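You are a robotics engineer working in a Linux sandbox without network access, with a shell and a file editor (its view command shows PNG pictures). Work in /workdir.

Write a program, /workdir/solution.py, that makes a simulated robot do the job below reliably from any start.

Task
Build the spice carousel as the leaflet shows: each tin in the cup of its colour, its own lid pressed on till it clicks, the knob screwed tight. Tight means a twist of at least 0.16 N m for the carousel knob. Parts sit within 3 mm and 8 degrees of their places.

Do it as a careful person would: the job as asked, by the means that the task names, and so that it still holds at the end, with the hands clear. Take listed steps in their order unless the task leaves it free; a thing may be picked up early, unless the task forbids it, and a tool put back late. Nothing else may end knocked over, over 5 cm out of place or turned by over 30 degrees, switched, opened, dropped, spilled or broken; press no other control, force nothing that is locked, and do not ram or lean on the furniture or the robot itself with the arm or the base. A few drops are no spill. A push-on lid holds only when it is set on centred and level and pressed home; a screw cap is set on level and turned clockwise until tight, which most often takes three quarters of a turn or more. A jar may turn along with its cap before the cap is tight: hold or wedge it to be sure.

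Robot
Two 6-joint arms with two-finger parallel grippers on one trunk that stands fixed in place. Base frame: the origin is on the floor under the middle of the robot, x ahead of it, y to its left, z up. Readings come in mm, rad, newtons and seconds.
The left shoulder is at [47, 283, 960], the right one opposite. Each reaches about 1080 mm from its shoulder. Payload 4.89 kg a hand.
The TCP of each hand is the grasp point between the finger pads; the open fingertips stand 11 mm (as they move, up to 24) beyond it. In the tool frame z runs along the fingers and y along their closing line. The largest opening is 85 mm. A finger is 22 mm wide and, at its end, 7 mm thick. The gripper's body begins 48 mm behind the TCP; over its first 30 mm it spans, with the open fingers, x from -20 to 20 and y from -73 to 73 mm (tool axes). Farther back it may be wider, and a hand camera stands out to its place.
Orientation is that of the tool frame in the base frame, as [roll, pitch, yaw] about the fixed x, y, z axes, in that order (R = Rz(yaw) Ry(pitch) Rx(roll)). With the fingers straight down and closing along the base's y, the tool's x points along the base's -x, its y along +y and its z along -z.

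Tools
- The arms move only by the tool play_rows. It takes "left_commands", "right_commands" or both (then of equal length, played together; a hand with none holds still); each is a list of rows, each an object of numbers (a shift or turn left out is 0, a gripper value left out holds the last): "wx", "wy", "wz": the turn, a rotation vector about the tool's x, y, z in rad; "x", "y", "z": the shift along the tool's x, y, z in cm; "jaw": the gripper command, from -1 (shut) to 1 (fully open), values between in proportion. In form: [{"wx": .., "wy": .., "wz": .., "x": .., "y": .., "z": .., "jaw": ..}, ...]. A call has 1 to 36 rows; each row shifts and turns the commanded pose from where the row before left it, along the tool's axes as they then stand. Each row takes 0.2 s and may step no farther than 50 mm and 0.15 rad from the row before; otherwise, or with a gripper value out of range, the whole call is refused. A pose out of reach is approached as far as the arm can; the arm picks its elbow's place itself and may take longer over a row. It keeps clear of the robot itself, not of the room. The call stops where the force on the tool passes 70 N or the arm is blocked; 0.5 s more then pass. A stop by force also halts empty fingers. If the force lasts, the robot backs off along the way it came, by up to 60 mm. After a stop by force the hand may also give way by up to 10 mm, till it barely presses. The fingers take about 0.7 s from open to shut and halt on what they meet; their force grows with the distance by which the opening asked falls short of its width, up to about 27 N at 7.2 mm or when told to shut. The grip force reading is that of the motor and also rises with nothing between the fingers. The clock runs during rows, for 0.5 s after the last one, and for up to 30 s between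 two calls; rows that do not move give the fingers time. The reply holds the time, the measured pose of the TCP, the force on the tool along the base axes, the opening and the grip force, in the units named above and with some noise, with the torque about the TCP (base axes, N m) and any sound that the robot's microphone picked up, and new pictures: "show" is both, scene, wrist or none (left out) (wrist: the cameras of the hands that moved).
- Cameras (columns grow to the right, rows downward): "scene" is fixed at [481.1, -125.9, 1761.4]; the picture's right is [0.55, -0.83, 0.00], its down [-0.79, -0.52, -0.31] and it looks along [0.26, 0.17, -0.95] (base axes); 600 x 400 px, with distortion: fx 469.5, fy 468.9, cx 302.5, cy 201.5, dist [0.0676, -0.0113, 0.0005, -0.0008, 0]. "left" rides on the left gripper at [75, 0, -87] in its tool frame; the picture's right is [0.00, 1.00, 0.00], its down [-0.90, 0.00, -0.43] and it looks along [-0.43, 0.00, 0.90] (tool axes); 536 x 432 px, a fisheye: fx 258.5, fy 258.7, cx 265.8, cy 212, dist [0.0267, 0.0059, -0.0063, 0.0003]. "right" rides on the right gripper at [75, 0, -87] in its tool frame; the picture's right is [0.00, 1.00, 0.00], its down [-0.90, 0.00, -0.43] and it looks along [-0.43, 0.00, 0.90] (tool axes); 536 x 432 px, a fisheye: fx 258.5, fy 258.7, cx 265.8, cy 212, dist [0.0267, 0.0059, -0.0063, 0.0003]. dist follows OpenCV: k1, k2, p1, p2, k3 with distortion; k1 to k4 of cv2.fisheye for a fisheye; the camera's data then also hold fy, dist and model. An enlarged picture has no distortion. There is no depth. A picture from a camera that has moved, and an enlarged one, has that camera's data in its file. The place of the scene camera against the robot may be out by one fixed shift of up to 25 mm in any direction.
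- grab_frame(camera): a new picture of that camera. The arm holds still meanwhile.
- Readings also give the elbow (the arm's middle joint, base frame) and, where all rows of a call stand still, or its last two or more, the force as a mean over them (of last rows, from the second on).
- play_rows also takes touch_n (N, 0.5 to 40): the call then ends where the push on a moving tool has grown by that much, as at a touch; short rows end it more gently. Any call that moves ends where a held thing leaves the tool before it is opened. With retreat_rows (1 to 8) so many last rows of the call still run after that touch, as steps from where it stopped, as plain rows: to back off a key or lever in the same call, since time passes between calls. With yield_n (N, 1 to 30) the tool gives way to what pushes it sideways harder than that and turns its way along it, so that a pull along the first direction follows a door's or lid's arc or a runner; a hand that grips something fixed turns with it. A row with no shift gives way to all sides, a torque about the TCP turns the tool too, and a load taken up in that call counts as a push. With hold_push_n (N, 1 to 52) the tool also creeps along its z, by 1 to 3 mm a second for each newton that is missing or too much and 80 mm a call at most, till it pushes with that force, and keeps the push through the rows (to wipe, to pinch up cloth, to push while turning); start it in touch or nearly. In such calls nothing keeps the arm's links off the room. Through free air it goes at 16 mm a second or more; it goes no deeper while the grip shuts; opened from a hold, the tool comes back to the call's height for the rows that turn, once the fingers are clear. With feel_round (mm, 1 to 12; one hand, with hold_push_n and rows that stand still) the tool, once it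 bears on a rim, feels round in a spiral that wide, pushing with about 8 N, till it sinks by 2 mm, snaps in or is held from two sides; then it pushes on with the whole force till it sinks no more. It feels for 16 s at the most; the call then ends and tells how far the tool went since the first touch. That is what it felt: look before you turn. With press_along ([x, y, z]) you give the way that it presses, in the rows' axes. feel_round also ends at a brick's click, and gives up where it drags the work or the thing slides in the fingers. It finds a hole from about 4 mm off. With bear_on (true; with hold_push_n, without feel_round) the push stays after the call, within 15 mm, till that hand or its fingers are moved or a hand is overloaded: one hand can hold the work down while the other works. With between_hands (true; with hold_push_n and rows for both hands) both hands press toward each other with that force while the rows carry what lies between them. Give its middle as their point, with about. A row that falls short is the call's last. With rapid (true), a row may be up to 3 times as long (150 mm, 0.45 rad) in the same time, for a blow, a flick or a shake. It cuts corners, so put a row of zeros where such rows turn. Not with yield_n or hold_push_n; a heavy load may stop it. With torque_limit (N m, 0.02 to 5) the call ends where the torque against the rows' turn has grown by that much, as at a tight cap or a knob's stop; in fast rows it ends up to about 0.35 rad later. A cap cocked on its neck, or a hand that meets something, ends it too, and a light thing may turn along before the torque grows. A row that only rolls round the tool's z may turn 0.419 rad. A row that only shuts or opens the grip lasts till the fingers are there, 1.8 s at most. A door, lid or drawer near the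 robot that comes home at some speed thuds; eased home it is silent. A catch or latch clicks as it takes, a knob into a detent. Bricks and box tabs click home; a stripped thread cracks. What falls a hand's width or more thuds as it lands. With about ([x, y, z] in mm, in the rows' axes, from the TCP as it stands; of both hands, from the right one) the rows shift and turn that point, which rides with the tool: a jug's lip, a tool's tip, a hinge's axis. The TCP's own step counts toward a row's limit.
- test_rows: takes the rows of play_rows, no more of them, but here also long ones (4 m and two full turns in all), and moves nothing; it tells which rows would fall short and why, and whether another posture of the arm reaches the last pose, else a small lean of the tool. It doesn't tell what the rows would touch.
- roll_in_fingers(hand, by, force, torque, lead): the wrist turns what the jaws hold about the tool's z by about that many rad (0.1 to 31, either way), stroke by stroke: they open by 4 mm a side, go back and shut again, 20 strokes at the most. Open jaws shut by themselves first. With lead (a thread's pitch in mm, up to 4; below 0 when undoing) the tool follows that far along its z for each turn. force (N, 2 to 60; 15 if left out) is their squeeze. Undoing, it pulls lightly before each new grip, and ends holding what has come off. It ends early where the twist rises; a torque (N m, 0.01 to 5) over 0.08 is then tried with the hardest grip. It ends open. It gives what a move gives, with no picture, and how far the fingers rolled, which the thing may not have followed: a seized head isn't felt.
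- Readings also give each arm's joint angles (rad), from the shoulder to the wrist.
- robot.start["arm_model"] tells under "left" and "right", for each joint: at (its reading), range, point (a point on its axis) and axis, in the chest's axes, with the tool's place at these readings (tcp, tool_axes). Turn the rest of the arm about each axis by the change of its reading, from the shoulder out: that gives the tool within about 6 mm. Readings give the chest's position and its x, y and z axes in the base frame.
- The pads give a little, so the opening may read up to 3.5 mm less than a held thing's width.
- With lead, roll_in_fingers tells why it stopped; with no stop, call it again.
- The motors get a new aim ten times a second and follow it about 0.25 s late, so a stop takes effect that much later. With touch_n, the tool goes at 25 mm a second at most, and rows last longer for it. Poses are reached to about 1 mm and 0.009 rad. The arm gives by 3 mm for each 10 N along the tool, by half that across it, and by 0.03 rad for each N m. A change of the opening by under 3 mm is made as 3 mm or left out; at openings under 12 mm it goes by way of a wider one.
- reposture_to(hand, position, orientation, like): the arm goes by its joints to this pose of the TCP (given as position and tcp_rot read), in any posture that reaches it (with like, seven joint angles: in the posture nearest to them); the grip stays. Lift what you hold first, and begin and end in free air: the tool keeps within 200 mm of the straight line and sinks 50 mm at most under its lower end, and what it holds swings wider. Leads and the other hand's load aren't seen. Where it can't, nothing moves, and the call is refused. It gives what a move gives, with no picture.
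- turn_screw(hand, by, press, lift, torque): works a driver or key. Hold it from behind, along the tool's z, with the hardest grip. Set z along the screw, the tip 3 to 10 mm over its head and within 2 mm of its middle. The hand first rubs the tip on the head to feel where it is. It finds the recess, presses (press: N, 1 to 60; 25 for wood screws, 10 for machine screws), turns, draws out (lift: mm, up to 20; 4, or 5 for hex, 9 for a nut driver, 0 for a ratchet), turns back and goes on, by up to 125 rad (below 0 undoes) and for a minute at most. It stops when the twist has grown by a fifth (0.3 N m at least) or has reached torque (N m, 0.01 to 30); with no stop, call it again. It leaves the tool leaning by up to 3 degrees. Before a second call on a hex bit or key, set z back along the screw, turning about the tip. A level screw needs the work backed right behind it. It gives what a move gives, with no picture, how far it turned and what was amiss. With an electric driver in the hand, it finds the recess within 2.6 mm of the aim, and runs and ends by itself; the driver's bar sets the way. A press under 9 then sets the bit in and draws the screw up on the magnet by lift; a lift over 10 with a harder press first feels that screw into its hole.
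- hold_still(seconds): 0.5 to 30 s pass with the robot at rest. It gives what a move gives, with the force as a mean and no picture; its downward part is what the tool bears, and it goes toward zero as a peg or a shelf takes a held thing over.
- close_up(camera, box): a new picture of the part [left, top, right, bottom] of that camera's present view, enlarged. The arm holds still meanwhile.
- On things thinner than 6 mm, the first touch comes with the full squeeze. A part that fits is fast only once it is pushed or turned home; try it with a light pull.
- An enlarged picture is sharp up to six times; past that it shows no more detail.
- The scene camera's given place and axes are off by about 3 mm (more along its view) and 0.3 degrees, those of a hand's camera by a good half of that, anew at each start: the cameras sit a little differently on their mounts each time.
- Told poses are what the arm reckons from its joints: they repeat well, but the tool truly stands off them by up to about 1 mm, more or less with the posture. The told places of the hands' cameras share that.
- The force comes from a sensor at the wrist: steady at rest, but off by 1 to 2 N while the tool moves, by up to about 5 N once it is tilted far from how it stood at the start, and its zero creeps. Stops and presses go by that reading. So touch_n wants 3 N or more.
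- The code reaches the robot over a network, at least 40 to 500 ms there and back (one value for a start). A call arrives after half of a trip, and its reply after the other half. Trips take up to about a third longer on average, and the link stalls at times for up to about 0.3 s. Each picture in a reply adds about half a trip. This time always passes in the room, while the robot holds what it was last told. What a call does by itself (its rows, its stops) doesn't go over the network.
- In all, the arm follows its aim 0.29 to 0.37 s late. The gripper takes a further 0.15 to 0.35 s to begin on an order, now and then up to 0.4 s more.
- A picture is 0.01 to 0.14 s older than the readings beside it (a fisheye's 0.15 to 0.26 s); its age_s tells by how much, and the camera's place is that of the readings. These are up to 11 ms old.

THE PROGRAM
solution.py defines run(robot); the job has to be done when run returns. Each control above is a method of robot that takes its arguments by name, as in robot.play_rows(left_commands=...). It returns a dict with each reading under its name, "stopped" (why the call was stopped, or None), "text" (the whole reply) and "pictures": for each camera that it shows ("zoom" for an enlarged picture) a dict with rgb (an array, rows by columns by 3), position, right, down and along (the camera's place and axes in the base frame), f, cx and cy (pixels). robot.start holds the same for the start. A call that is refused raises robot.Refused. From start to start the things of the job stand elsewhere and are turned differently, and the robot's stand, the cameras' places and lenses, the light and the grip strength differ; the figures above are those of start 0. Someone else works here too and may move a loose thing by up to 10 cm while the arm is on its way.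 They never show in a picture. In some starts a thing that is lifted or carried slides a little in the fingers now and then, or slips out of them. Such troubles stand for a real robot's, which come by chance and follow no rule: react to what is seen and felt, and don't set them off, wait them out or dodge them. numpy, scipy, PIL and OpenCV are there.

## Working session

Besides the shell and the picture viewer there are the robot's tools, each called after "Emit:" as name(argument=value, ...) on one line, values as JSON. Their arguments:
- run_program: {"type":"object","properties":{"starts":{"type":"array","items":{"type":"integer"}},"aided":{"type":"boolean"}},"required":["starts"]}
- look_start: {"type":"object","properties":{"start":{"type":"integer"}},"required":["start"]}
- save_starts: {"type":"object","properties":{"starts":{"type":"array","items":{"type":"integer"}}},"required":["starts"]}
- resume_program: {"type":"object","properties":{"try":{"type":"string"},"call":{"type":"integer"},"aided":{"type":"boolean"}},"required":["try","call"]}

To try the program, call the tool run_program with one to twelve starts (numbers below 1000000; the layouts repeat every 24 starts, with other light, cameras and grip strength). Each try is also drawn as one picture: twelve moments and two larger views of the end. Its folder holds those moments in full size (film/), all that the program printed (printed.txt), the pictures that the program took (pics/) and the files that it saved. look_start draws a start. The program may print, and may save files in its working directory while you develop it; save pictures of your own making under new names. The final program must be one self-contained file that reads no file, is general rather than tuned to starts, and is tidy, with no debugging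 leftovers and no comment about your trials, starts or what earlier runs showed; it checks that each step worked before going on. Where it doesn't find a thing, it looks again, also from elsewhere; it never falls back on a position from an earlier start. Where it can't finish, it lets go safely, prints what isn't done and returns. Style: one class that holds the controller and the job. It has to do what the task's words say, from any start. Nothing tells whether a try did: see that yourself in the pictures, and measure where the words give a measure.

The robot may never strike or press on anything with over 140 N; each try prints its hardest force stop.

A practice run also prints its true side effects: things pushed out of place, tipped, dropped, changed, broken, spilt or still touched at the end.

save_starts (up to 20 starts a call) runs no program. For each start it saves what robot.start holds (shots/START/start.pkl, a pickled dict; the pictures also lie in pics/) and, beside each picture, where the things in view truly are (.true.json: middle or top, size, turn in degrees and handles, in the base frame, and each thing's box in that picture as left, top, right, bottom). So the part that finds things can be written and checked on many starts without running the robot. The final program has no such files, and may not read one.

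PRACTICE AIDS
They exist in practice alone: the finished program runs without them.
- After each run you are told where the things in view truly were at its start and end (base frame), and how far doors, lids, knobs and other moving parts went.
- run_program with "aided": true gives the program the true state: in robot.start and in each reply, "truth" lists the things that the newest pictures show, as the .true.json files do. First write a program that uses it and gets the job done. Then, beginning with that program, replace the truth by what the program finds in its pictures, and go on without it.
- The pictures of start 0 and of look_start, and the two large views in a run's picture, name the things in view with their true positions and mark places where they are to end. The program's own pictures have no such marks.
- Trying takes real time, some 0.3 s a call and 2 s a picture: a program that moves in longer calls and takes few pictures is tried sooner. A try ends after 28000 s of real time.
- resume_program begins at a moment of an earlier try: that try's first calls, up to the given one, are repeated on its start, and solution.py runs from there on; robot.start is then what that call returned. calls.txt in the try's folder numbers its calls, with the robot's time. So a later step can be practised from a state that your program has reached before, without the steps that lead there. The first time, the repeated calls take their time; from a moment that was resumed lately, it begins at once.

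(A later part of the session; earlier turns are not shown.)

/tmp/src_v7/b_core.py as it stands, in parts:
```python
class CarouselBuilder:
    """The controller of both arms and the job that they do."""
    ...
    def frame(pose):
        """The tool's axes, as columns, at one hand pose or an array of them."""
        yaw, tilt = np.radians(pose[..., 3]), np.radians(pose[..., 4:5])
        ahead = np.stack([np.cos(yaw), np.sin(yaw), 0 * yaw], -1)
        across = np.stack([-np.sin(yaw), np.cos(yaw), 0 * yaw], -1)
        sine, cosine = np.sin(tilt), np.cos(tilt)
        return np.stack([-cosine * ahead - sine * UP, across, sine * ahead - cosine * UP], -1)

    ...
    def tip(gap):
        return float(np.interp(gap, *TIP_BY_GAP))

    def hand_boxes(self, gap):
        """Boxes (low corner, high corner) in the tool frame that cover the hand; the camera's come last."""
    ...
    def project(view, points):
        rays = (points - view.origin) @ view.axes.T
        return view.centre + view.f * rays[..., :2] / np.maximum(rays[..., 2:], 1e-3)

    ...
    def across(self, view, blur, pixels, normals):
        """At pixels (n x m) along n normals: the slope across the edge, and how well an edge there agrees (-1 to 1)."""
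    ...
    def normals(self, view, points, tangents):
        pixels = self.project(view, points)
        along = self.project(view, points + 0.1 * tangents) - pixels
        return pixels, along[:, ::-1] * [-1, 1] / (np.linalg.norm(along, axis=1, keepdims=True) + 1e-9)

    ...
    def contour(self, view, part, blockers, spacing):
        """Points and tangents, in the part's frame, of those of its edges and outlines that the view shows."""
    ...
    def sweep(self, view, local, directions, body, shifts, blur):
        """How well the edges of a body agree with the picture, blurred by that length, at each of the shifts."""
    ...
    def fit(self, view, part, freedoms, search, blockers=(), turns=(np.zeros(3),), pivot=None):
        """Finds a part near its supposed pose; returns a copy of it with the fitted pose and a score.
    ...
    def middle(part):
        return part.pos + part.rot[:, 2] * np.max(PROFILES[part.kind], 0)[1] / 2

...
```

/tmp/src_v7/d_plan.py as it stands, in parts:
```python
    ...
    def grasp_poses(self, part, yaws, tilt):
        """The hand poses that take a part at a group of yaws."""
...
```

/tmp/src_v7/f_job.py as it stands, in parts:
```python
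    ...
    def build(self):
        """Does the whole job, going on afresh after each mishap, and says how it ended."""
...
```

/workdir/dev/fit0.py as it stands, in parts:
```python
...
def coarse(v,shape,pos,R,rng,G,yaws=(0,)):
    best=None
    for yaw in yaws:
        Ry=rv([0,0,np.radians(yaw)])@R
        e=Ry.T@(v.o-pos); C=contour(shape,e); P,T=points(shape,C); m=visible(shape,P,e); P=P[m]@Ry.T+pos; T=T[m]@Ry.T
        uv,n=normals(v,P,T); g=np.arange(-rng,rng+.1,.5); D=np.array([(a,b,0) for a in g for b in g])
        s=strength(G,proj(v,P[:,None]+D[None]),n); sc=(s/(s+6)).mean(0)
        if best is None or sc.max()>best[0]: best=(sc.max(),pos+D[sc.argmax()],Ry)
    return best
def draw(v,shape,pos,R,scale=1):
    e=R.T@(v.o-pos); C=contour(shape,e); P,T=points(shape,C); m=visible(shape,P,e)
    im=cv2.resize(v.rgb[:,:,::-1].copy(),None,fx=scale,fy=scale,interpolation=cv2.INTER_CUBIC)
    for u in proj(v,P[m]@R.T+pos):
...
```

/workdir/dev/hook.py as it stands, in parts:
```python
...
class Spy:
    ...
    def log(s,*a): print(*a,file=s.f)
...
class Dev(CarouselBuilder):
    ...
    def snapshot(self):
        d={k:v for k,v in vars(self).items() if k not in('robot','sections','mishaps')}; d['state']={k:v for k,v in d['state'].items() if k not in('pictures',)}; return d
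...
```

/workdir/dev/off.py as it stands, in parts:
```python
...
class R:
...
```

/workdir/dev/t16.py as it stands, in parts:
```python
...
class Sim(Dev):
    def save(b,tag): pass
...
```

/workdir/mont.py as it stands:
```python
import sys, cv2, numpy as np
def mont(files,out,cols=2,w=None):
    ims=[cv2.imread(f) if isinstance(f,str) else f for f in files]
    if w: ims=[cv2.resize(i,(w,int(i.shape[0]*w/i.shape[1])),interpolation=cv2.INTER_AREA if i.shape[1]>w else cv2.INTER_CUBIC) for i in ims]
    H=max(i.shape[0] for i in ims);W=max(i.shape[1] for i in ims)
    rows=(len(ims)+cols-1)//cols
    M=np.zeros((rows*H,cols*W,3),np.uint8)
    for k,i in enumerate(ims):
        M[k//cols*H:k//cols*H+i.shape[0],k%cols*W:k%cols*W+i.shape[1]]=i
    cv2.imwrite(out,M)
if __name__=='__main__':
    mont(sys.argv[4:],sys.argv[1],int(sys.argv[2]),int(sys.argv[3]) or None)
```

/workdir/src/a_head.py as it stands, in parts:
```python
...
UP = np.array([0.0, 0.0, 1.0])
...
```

View /tmp/m200.png

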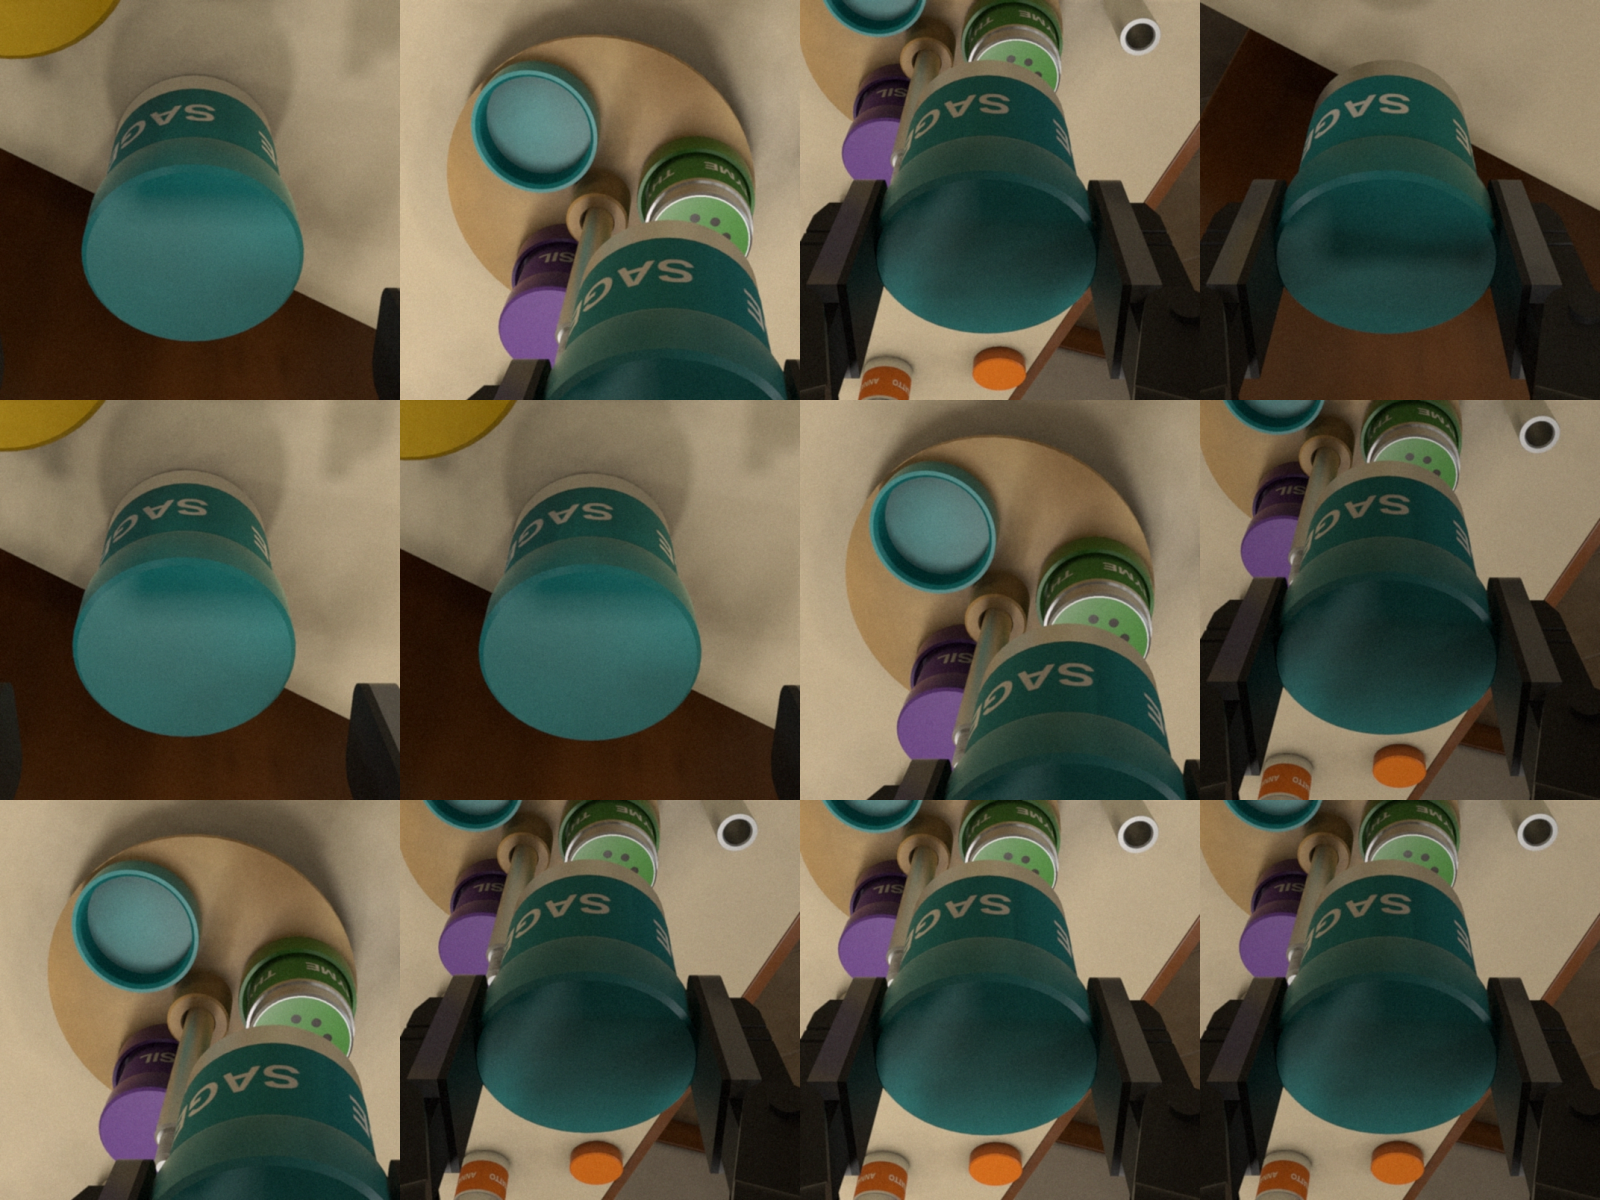

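```bash
cd /workdir && python3 mont.py /tmp/m196.png 4 400 runs/038_start196/pics/{104,111,112,114,121,122,126,127,128,129,130,131,132,133,134,135,136,137,138,139,140,141,142,143,144}_zoom.png 2>&1 | tail -1; ls runs/038_start196/pics | grep -v json | grep -E '^1[0-9][0-9]_' | tr '\n' ' '; echo; cat dev/off.py | head -60; cat dev/hook.py | head -60; cat build.sh; nproc
```

```text
AttributeError: 'NoneType' object has no attribute 'shape'
101_zoom.png 104_zoom.png 111_zoom.png 112_zoom.png 115_zoom.png 117_zoom.png 124_zoom.png 125_zoom.png 130_zoom.png 142_zoom.png 144_zoom.png 146_zoom.png 151_zoom.png 153_zoom.png 155_zoom.png 157_zoom.png 159_zoom.png 162_zoom.png 164_zoom.png 166_zoom.png 168_zoom.png 172_zoom.png 174_zoom.png 176_zoom.png 178_zoom.png 181_zoom.png 183_zoom.png 185_zoom.png 187_zoom.png 190_zoom.png 192_zoom.png 194_zoom.png 196_zoom.png 
import sys,pickle,time,numpy as np,cv2
sys.path[:0]=['/workdir','/workdir/dev']
import glob
src=''.join(open(f).read() for f in sorted(glob.glob('/workdir/src/[a-f]_*.py')))+open('/workdir/dev/hook.py').read()
exec(compile(src,'sol','exec'),globals())
from mont import mont
class R:
    Refused=Exception
    def __init__(s,n): s.start=pickle.load(open(f'/workdir/shots/{n%24}/start.pkl','rb'))
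def load(n):
    d=pickle.load(open(glob.glob(f'/workdir/runs/*_start{n}/survey.pkl')[-1],'rb')); b=CarouselBuilder(R(n)); return b,d['views'],d['truth']


# ======== dev hook ========
import pickle, os, json, time
NAMES={'carousel foot':('foot','foot'),'thrust washer':('washer','washer'),'spacer tube':('spacer','spacer'),'herb deck':('herb deck','deck'),'spice deck':('spice deck','deck'),
 'thyme tin':('green tin','open tin'),'sage tin':('teal tin','closed tin'),'basil tin':('purple tin','closed tin'),'chili tin':('red tin','open tin'),'annatto tin':('orange tin','open tin'),
 'mustard tin':('yellow tin','closed tin'),'green tin lid':('green lid','lid'),'red tin lid':('red lid','lid'),'orange tin lid':('orange lid','lid'),'carousel knob':('knob','knob')}
class Spy:
    def __init__(s,robot,b=None):
        s.r=robot; s.start=robot.start; s.Refused=robot.Refused; s.n=0; s.f=open('log.txt','w',buffering=1); s.truth={}; s.note(robot.start)
    def note(s,r):
        t=r.get('truth') or []
        if isinstance(t,dict): t=t.get('things',[])
        for x in t: s.truth[NAMES.get(x['name'],(x['name'],))[0]]=x
    def log(s,*a): print(*a,file=s.f)
    def __getattr__(s,name):
        def f(**k):
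            r=getattr(s.r,name)(**k); s.n+=1; s.note(r)
            if name!='close_up':
                h=k.get('hand') or ('left' if 'left_commands' in k else 'right')
                rows=k.get(h+'_commands',[])
                o={a:b for a,b in k.items() if 'commands' not in a}
                snd=[l for l in r['text'].split('\n') if not l.startswith(('left_','right_','time_s','chest','truth','stopped in','left joints','right joints'))]
                s.log(f"  #{s.n} {r.get('time_s')} {name[:4]} {h[0]} n={len(rows)} {o or ''} p={r.get(h+'_position')} F={r.get(h+'_force')} T={r.get(h+'_wrist_torque')} gap={r.get(h+'_finger_gap')} {(r['stopped'] or '').replace('the force on the tool changed by as much as was asked','TOUCH').split('; the commanded')[0]} | {' '.join(snd)[:400]}")
            return r
        return f
class Dev(CarouselBuilder):
    pic=0
    def fit(self,view,part,*a,**k):
        q=super().fit(view,part,*a,**k)
        if getattr(self,'quiet',0): return q
        t=self.robot.truth.get(part.name); held=any(h.held is self.kit[part.name] for h in self.hands.values())
        Dev.pic+=1
        self.robot.log(f"  fit {self.robot.n} {part.name}{' (held)' if held else ''} d={(q.pos-part.pos).round(1)} rot={np.degrees(Rotation.from_matrix(q.rot@part.rot.T).as_rotvec()).round(1)} sc={q.score:.2f} mid={self.middle(q).round(1)}", f"true={t['centre']} tilt={t['tilt']}" if t else '')
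        im=np.ascontiguousarray(view.rgb[...,::-1]); blockers=list(a[2]) if len(a)>2 else []
        pts,_=self.contour(view,q,blockers,2.0)
        for u in self.project(view,pts@q.rot.T+q.pos): cv2.circle(im,tuple(np.round(u).astype(int).tolist()),1,(255,0,255),-1)
        cv2.putText(im,f"{self.robot.n} {part.name} {q.score:.2f}",(4,22),0,.7,(255,255,0),2)
        cv2.imwrite(f"f{self.robot.n:03d}_{Dev.pic:03d}.jpg",im)
        return q
    def plan(self,part,*a,**k):
        t=time.process_time(); p=super().plan(part,*a,**k)
        self.robot.log('  plan',part.name,p.hand and (p.hand.name,p.grasp.round(0).astype(int).tolist(),p.goal.round(0).astype(int).tolist(),round(float(p.cost),1)),round(time.process_time()-t,1))
        return p
    def place_foot(self,p): self.save('foot'); return super().place_foot(p)
    def fit_on(self,p): self.save(p.name.replace(' ','_')); return super().fit_on(p)
    def press_lid(self,p): self.save(p.name.replace(' ','_')); return super().press_lid(p)
    def screw_knob(self,p): self.save('knob'); return super().screw_knob(p)
    def inspect(self,place,radius):
        V=super().inspect(place,radius); self.close.append((place,[SimpleNamespace(**vars(v)|dict(slopes={})) for v in V])); return V
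    def find_fallen(self,views,part,places,known):
        self.close=[]; t=time.process_time(); q=super().find_fallen(views,part,places,known); T=self.robot.truth.get(part.name); C=self.close; del self.close
        self.robot.log(f'  fallen {self.robot.n} {part.name} sc={q.score:.2f} cpu={time.process_time()-t:.0f} places={len(C)}/{len(places)}', f'mid={self.middle(q).round()} lean={self.lean(q):.0f}' if q.score else '', f"true={T['centre']} tilt={T['tilt']}" if T else '')
        pickle.dump(dict(close=C,part=part,places=places,known=known,truth=T,result=q),open(f'fallen{self.robot.n}.pkl','wb'))
        ims=[]
        for place,V in C[:3]:
            row=[]
            for v in V:
                im=np.ascontiguousarray(v.rgb[...,::-1])
                if q.score:
#!/bin/sh
cd /workdir; if [ -n "$1" ]; then cat src/[a-f]_*.py dev/hook.py "$@" > solution.py; else cat src/*.py > solution.py; fi; python3 -m py_compile solution.py
2
```

```bash
cd /workdir && python3 mont.py /tmp/m196.png 4 400 runs/038_start196/pics/{124,125,130,142,144,146,151,153}_zoom.png runs/038_start196/film/{02_145s,03_328s}.png; sed -n 108,140p runs/038_start196/calls.txt | tr '\n' ';'; sed -n 60,130p dev/hook.py; cat dev/r20.py
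```

```text
108 230.2 s play_rows;109 232.0 s play_rows;110 234.2 s play_rows;111 238.5 s play_rows;112 242.7 s play_rows;113 242.9 s close_up;114 245.4 s play_rows;115 245.7 s close_up;116 248.2 s play_rows;117 248.4 s close_up;118 250.8 s play_rows;119 253.9 s play_rows;120 258.8 s play_rows;121 259.0 s close_up;122 261.5 s play_rows;123 261.8 s close_up;124 264.3 s play_rows;125 264.5 s close_up;126 267.0 s play_rows;127 267.3 s close_up;128 269.8 s play_rows;129 270.0 s close_up;130 304.1 s play_rows;131 304.4 s close_up;132 307.9 s play_rows;133 308.1 s close_up;134 311.7 s play_rows;135 312.0 s close_up;136 316.1 s play_rows;137 316.3 s close_up;138 328.0 s play_rows;139 332.7 s play_rows;140 333.0 s close_up;                if q.score:
                    for u in self.project(v,self.contour(v,q,known,2.0)[0]@q.rot.T+q.pos): cv2.circle(im,tuple(np.round(u).astype(int).tolist()),1,(255,0,255),-1)
                row.append(cv2.resize(im,(360,360),interpolation=cv2.INTER_AREA))
            ims.append(np.hstack(row+[np.zeros((360,360,3),np.uint8)]*(4-len(row))))
        if ims: cv2.imwrite(f'fallen{self.robot.n}.jpg',np.vstack(ims))
        return q
    def free_hand(self):
        import traceback
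        e=traceback.format_exc(); self.robot.log('!! MISHAP',e.splitlines()[-1] if 'RuntimeError' in e else e); self.save(f'mishap{self.robot.n}'); return super().free_hand()
    def calibrate(self,h):
        super().calibrate(h); self.robot.log('  cal',h.name,round(h.calibration,2),h.camera_shift.round(1))
    def recognise(self,views,found):
        had=set(found); t=time.process_time(); before=pickle.dumps((self.snapshot(),found)); super().recognise(views,found); T=self.robot.truth
        for v in views: v.slopes={}; v.patches={}
        pickle.dump(dict(views=[SimpleNamespace(**{**vars(v),'bare':None}) for v in views],truth=T,before=before),open(f'survey{self.robot.n}.pkl','wb'))
        self.robot.log(f'  survey {self.robot.n} table={self.table:.1f} cpu={time.process_time()-t:.0f} missing={[n for n in self.kit if n not in found]}',
            ' '.join(f"{n}:{p.score:.2f}/{np.linalg.norm(self.middle(p)-T[n]['centre']) if n in T else -1:.0f}/{self.lean(p):.0f}v{T[n]['tilt'] if n in T else -1}" for n,p in found.items() if n not in had and not self.unmoved(p)))
    def snapshot(self):
        d={k:v for k,v in vars(self).items() if k not in('robot','sections','mishaps')}; d['state']={k:v for k,v in d['state'].items() if k not in('pictures',)}; return d
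    def save(self,tag):
        pickle.dump((self.snapshot(),self.robot.n,self.robot.truth),open(f'ck_{tag}.pkl','wb')); self.robot.log(f'== ck {tag} call {self.robot.n}')
    @classmethod
    def load(cls,robot,path):
        b=cls.__new__(cls); d,n,tr=pickle.load(open(path,'rb')); vars(b).update(d); b.robot=robot; robot.n=n; robot.truth=tr
        b.mishaps=(RuntimeError,ValueError,LookupError,robot.Refused); b.sections={kind:b.section_mask(p) for kind,p in PROFILES.items()}; return b
def true_parts(b,T):
    b.table=740.; cl=[]
    for n,t in T.items():
        kinds={v[0]:v[1] for v in NAMES.values()}
        if n not in kinds: cl.append((*t['centre'][:2],t['size'][0]/2,t['foot_top_z'][1],0)); continue
        p=SimpleNamespace(name=n,kind=kinds[n],colour=KIT[n][1],doubted=False,pos=np.array([*t['centre'][:2],740.]),rot=np.eye(3),seated=False)
        if p.kind=='deck': p.rot=b.turn(UP,t['yaw']+DECK_YAW[n])
        if n=='knob':
            p.rot=b.turn(UP,t['yaw']+KNOB_YAW)@b.turn([0,1,0],83); p.pos=np.array(t['centre'],float)-32*p.rot[:,2]
        b.parts[n]=p
    b.clutter=np.array(cl).reshape(-1,5)
DECK_YAW={'herb deck':150,'spice deck':330}; KNOB_YAW=180
class Test(Dev):
    wrong=1
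    def take(b,part,planner):
        plan=super().take(part,planner); h=plan.hand
        if part.kind=='deck':
            e={'herb deck':5,'spice deck':-7}[part.name]; b.robot.log('>> record error',e)
            h.grip=(h.grip[0],h.grip[1]@b.turn(UP,e)); b.check_hold(h)
        return plan
    def bring(b,part,*a):
        hand,goal=super().bring(part,*a)
        if part.name=='spice deck' and b.wrong:
            b.wrong=0; b.robot.log('>> placed 6 wrong')
            goal=b.seat_poses(hand.grip,b.seat(part),[goal[3]+6])[0]; b.move(hand,b.at_height(goal,hand.pose[2]))
        return hand,goal
    def steps_left(b):
        return [s for s in super().steps_left() if s[1].name not in ('orange tin','yellow tin','red lid','orange lid','knob')]
def run(robot):
    import traceback
    b=Test(Spy(robot))
    try: b.build(); b.save('end')
    except Exception as e:
        print('CRASH',repr(e)); b.robot.log(traceback.format_exc())
```

View /tmp/m196.png

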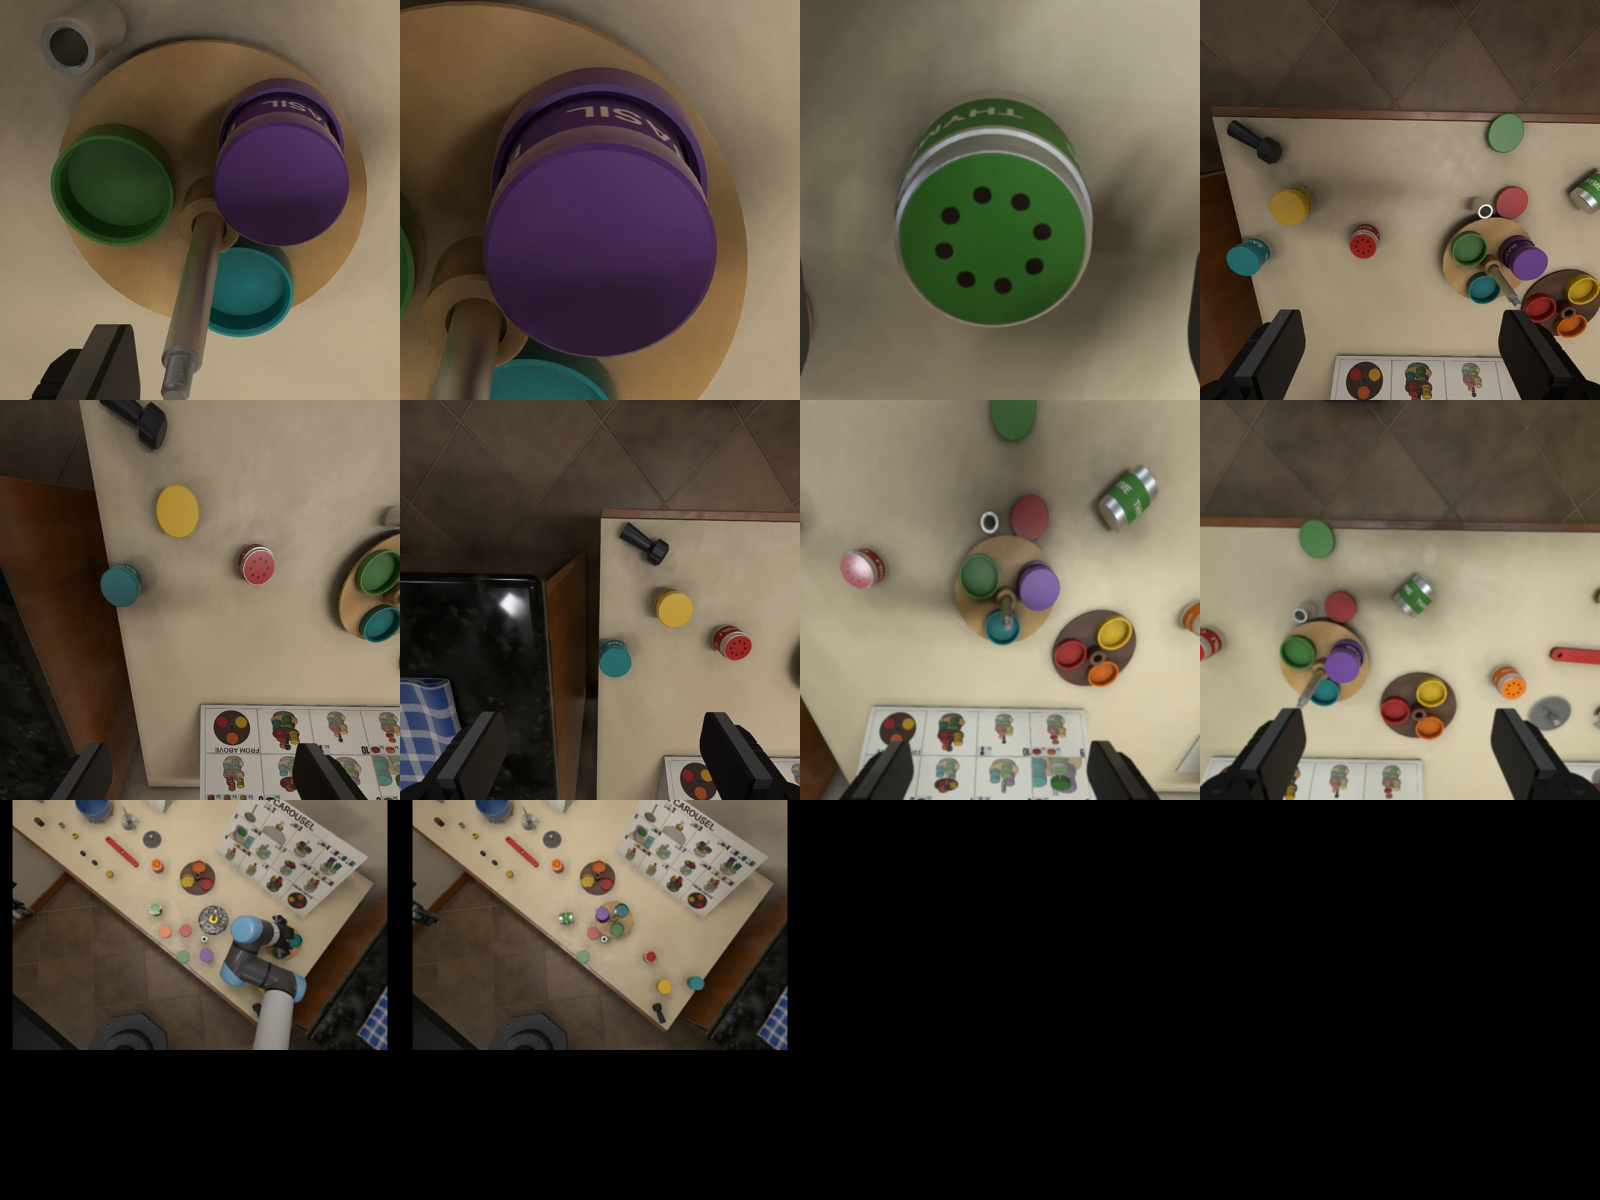

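```bash
cd /workdir && cat > dev/t17.py <<'EOF'
from off import *
import json
b=CarouselBuilder(R(200)); b.table=740.
h=b.hands['right']
def load(path,tilt=0):
    j=json.load(open(path.replace('.png','.json'))); rgb=cv2.imread(path)[...,::-1].copy()
    r=np.array(j['right']); yaw=np.degrees(np.arctan2(-r[0],r[1])); ax=b.frame(np.array([0,0,0,yaw,tilt]))
    pos=np.array(j['position'])-ax@[75,0,-87]
    return SimpleNamespace(rgb=rgb,f=j['f'],centre=np.array([j['cx'],j['cy']]),slopes={},origin=np.array(j['position']),axes=np.array([j[k] for k in('right','down','along')]),tool=(pos,ax),boxes=b.hand_boxes(46)[:-3])
ims=[]
for n in (159,162,203,245):
    v=load(f'runs/038_start200/pics/{n}_zoom.png'); pos,ax=v.tool; p=b.kit['teal tin']
    p.pos=pos-UP*(b.tip(47)+33); p.rot=np.eye(3); x,y,z=ax.T; none=np.zeros(3)
    ways=np.array([[*x,*none],[*z,*none],[*y,*none],[*none,*y],[*none,*x],[*none,*UP]])
    q=b.fit(v,p,ways*np.c_[[3,3,3,0.02,0.02,0]],6)
    L,D=b.contour(v,q,[],2.0)
    print(n,(q.pos-p.pos).round(1),round(q.score,2),[round(b.sweep(v,L,D,q,np.zeros((1,3)),bl)[0]/.85,2) for bl in(.25,.35,.5,.7)],v.rgb.shape,len(L))
    pts=L@q.rot.T+q.pos; px,nm=b.normals(v,pts,D@q.rot.T); a=b.across(v,1.0,px[:,None],nm)[1][:,0]
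    im=np.ascontiguousarray((255*(v.rgb[...,::-1]/255.)**.6).astype(np.uint8))
    for u,s in zip(px,a): cv2.circle(im,tuple(np.round(u).astype(int).tolist()),2,(0,255,0) if s>.5 else (0,255,255) if s>.2 else (0,0,255),-1)
    ims.append(cv2.resize(im,(520,520)))
cv2.imwrite('/tmp/t17.png',np.hstack(ims[:3]))
EOF
cd dev && cd .. && PYTHONPATH=dev python3 dev/t17.py; cat runs/*/log.txt | grep "(held)" | sed -E 's/.*fit [0-9]+ (.*) \(held\).*sc=([0-9.-]+).*/\1,\2/' | python3 -c "
import sys,collections,numpy as np
d=collections.defaultdict(list)
for l in sys.stdin:
    n,s=l.strip().rsplit(',',1); d[n].append(float(s))
for n,v in d.items(): print(n,len(v),np.percentile(v,[0,2,10,50]).round(2))"
```

```text
foot 60 [0.44 0.54 0.57 0.98]
washer 130 [0.15 0.33 0.78 1.03]
herb deck 127 [0.27 0.43 0.77 0.92]
purple tin 126 [0.46 0.55 0.82 0.97]
green tin 124 [0.5  0.54 0.7  1.  ]
teal tin 114 [0.33 0.55 0.68 0.96]
green lid 54 [-0.07  0.07  0.71  0.9 ]
spacer 94 [0.56 0.86 0.91 1.11]
spice deck 94 [0.53 0.59 0.84 1.01]
red tin 88 [0.13 0.54 0.83 1.  ]
orange tin 92 [0.67 0.77 0.85 1.03]
yellow tin 82 [0.16 0.71 0.82 0.97]
red lid 42 [-0.07  0.46  0.72  0.89]
orange lid 42 [-0.1   0.51  0.75  0.91]
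knob 88 [0.49 0.64 0.78 1.08]Traceback (most recent call last):
  File "/workdir/dev/t17.py", line 1, in <module>
    from off import *
  File "/workdir/dev/off.py", line 1, in <module>
    import sys,pickle,time,numpy as np,cv2
ModuleNotFoundError: No module named 'cv2'
```

View /tmp/t17.png

```text
The path /tmp/t17.png does not exist. Please provide a valid path.
```

```bash
cd /workdir && python3 dev/t17.py
```

```text
159 [-2.5  5.7  3.1] 0.24 [np.float64(0.24), np.float64(0.28), np.float64(0.32), np.float64(0.32)] (536, 536, 3) 145
162 [ 2.5 -4.1 -5. ] 0.22 [np.float64(0.22), np.float64(0.29), np.float64(0.33), np.float64(0.35)] (536, 536, 3) 148
203 [-2.2  6.2 -6.2] 0.31 [np.float64(0.31), np.float64(0.3), np.float64(0.28), np.float64(0.25)] (536, 536, 3) 149
245 [-0.8  2.5  3.4] 0.22 [np.float64(0.22), np.float64(0.27), np.float64(0.28), np.float64(0.26)] (536, 536, 3) 147
```

View /tmp/t17.png

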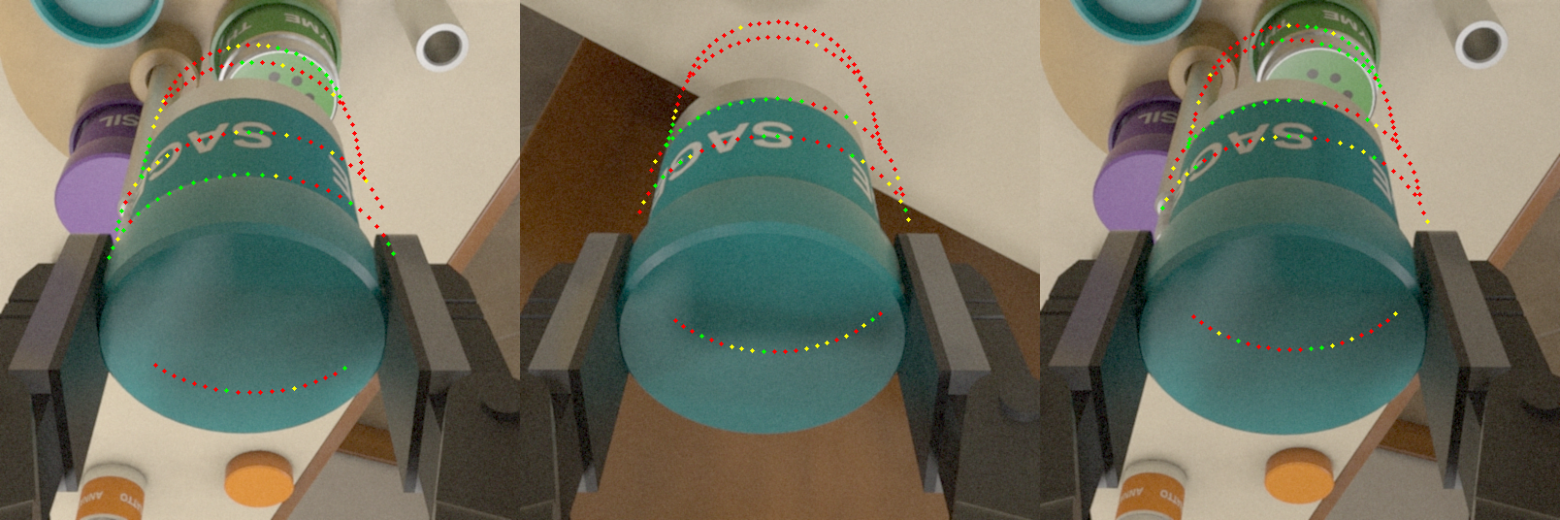

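```bash
cd /workdir && python3 - <<'EOF'
s=open('dev/t17.py').read()
a=s.index("    v=load(f'runs"); e=s.index("    L,D=")
s=s[:a]+"""    best=None
    for tilt in (0,8,-8,16,-16,24,-24):
        v=load(f'runs/038_start200/pics/{n}_zoom.png',tilt); pos,ax=v.tool; p=b.kit['teal tin']
        p.pos=np.zeros(3); p.rot=np.eye(3); yaw=np.degrees(np.arctan2(-ax[0,1],ax[1,1])); p.pos=pos-b.grasp_poses(p,[yaw],tilt)[0][:3]
        x,y,z=ax.T; none=np.zeros(3)
        ways=np.array([[*x,*none],[*z,*none],[*y,*none],[*none,*y],[*none,*x],[*none,*UP]])
        q=b.fit(v,p,ways*np.c_[[3,3,3,0.02,0.02,0]],6)
        print('  ',tilt,round(q.score,2),(b.project(v,b.middle(p))).round(),((q.pos-p.pos)@ax).round(1))
        if best is None or q.score>best[0].score: best=(q,v,p.pos)
    q,v,p.pos=best
"""+s[e:]
open('dev/t17.py','w').write(s)
EOF
python3 dev/t17.py
```

```text
   0 0.24 [259. 169.] [-6.2  0.4 -3.1]
   8 0.9 [259. 265.] [ 3.1 -1.1  2. ]
   -8 0.03 [258.  65.] [-0.4 -0.2  1.5]
   16 0.17 [259. 362.] [6.1 0.2 2.8]
   -16 -0.1 [258. -41.] [-6.2 -0.3 -5.3]
   24 0.1 [259. 465.] [ 6.5 -0.2  2.9]
   -24 -0.02 [ 258. -152.] [-6.9  0.7 -5. ]
159 [ 2.  -2.2 -2.5] 0.9 [np.float64(0.9), np.float64(0.96), np.float64(0.95), np.float64(0.92)] (536, 536, 3) 161
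   0 0.22 [262. 168.] [-4.8  0.1  5. ]
   8 0.43 [261. 263.] [-1.  -0.6  5.7]
   -8 -0.03 [262.  64.] [ 0.5 -0.1  5.3]
   16 0.35 [261. 360.] [ 7.   0.7 -4.9]
   -16 -0.09 [262. -42.] [-6.6 -1.1 -6.3]
   24 0.09 [261. 463.] [ 4.7 -0.   6.2]
   -24 0.27 [ 262. -154.] [-5.8 -0.7 -6.2]
162 [ 0.4 -1.8 -5.5] 0.43 [np.float64(0.43), np.float64(0.54), np.float64(0.67), np.float64(0.79)] (536, 536, 3) 160
   0 0.31 [261. 165.] [-6.6 -0.   6.2]
   8 0.7 [261. 261.] [ 2.  -1.4  1.8]
   -8 0.03 [261.  61.] [ 2.4 -0.2 -4.1]
   16 0.3 [261. 358.] [ 6.6  0.5 -5. ]
   -16 0.08 [261. -44.] [-5.6 -0.5 -6.3]
   24 0.11 [261. 461.] [6.  0.1 7.1]
   -24 -0.03 [ 261. -156.] [-6.7  0.2 -5.8]
203 [ 1.9 -1.2 -2. ] 0.7 [np.float64(0.7), np.float64(0.78), np.float64(0.85), np.float64(0.88)] (536, 536, 3) 160
   0 0.22 [259. 162.] [-2.6 -0.1 -3.4]
   8 0.87 [259. 257.] [ 2.  -1.2  1.5]
   -8 0.1 [259.  58.] [-3.5 -0.1  6.8]
   16 0.31 [259. 354.] [ 6.1  0.8 -4.6]
   -16 0.08 [259. -48.] [-6.5 -0.5 -5.7]
   24 0.04 [259. 457.] [ 6.4 -0.  -1. ]
   -24 0.03 [ 259. -159.] [-6.9 -0.7 -5.8]
245 [ 1.7 -1.3 -1.7] 0.87 [np.float64(0.87), np.float64(0.94), np.float64(0.94), np.float64(0.92)] (536, 536, 3) 159
```

View /tmp/t17.png

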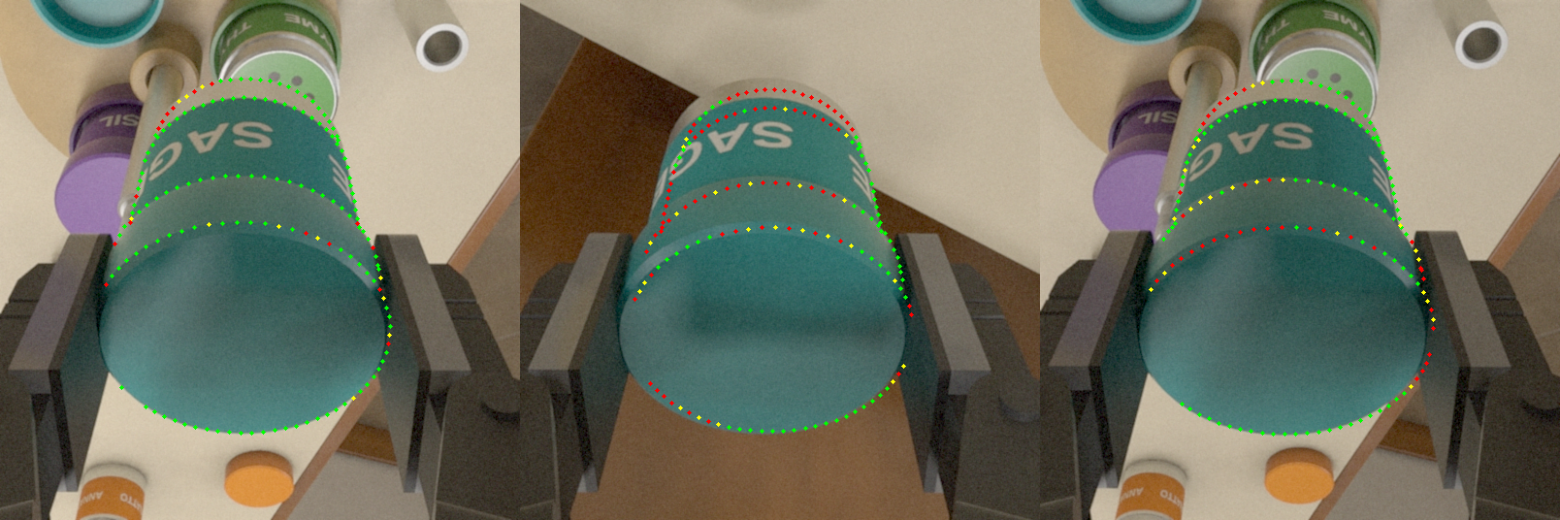

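```bash
cd /workdir && cat > dev/r21.py <<'EOF'
class Stop(Exception): pass
class Test(Dev):
    k=0
    def snap(b,hand,point,radius):
        b.last=super().snap(hand,point,radius); return b.last
    def calibrate(b,h):
        super().calibrate(h); pickle.dump((SimpleNamespace(**{**vars(b.last),'slopes':{}}),b.snapshot()|{'last':None},h.name),open(f'cal{b.robot.n}.pkl','wb'))
    def sight_in_hand(b,h):
        before=pickle.dumps(b.snapshot()|{'last':None})
        try: return super().sight_in_hand(h)
        finally: pickle.dump((SimpleNamespace(**{**vars(b.last),'slopes':{}}),before,h.name,b.robot.truth),open(f'hand{b.robot.n}.pkl','wb'))
    def free_hand(b):
        b.save('stop'); raise Stop()
    def press_lid(b,p): raise Stop()
def run(robot):
    import traceback
    b=Test(Spy(robot))
    try: b.build()
    except Stop: print('stopped')
    except Exception as e:
        print('CRASH',repr(e)); b.robot.log(traceback.format_exc())
EOF
./build.sh dev/r21.py
```

```text
(no output)
```

Emit:
run_program(starts=[200], aided=true)

```text
start 200: the program ran to its end; ended at 327 s after 139 calls; force stops 0; side effects: none; picture: runs/039_start200/film.png
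truly, at the start (base frame, mm): carousel foot middle [868.0, -13.0, 816.0], turned -91.0 degrees; thrust washer middle [653.0, -53.0, 744.0], turned 124.0 degrees; spacer tube middle [694.0, -91.0, 765.0], turned 88.0 degrees; herb deck middle [895.0, -219.0, 755.0], turned -76.0 degrees; thyme tin middle [726.0, 158.0, 764.0], turned -149.0 degrees; sage tin middle [737.0, -326.0, 766.0], turned -120.0 degrees; basil tin middle [721.0, -180.0, 766.0], turned 3.0 degrees; spice deck middle [889.0, 217.0, 755.0], turned -82.0 degrees; chili tin middle [791.0, 114.0, 764.0], turned -170.0 degrees; annatto tin middle [733.0, 294.0, 764.0], turned -169.0 degrees; mustard tin middle [676.0, -282.0, 766.0], turned 118.0 degrees; green tin lid middle [735.0, 55.0, 746.0], turned -137.0 degrees; red tin lid middle [654.0, 132.0, 746.0], turned -123.0 degrees; orange tin lid middle [643.0, 248.0, 746.0], turned -169.0 degrees; carousel knob middle [633.0, -205.0, 754.0], turned 140.0 degrees; thumb nut middle [700.0, 454.0, 751.0], turned -91.0 degrees
truly, at the end (base frame, mm): carousel foot middle [786.0, -45.0, 816.0], turned -91.0 degrees; thrust washer middle [785.0, -45.0, 762.0], turned 124.0 degrees; spacer tube middle [694.0, -91.0, 765.0], turned 88.0 degrees; herb deck middle [786.0, -45.0, 782.0], turned -65.0 degrees; thyme tin middle [749.0, -63.0, 797.0], turned -148.0 degrees; sage tin middle [820.0, -69.0, 799.0], turned 50.0 degrees; basil tin middle [789.0, -4.0, 799.0], turned 4.0 degrees; spice deck middle [889.0, 217.0, 755.0], turned -82.0 degrees; chili tin middle [791.0, 114.0, 764.0], turned -170.0 degrees; annatto tin middle [733.0, 294.0, 764.0], turned -169.0 degrees; mustard tin middle [676.0, -282.0, 766.0], turned 118.0 degrees; green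 tin lid middle [735.0, 55.0, 746.0], turned -137.0 degrees; red tin lid middle [654.0, 132.0, 746.0], turned -123.0 degrees; orange tin lid middle [643.0, 248.0, 746.0], turned -169.0 degrees; carousel knob middle [633.0, -205.0, 754.0], turned 140.0 degrees; leaflet middle [1117.0, -17.0, 873.0], turned -91.0 degrees
stopped
```

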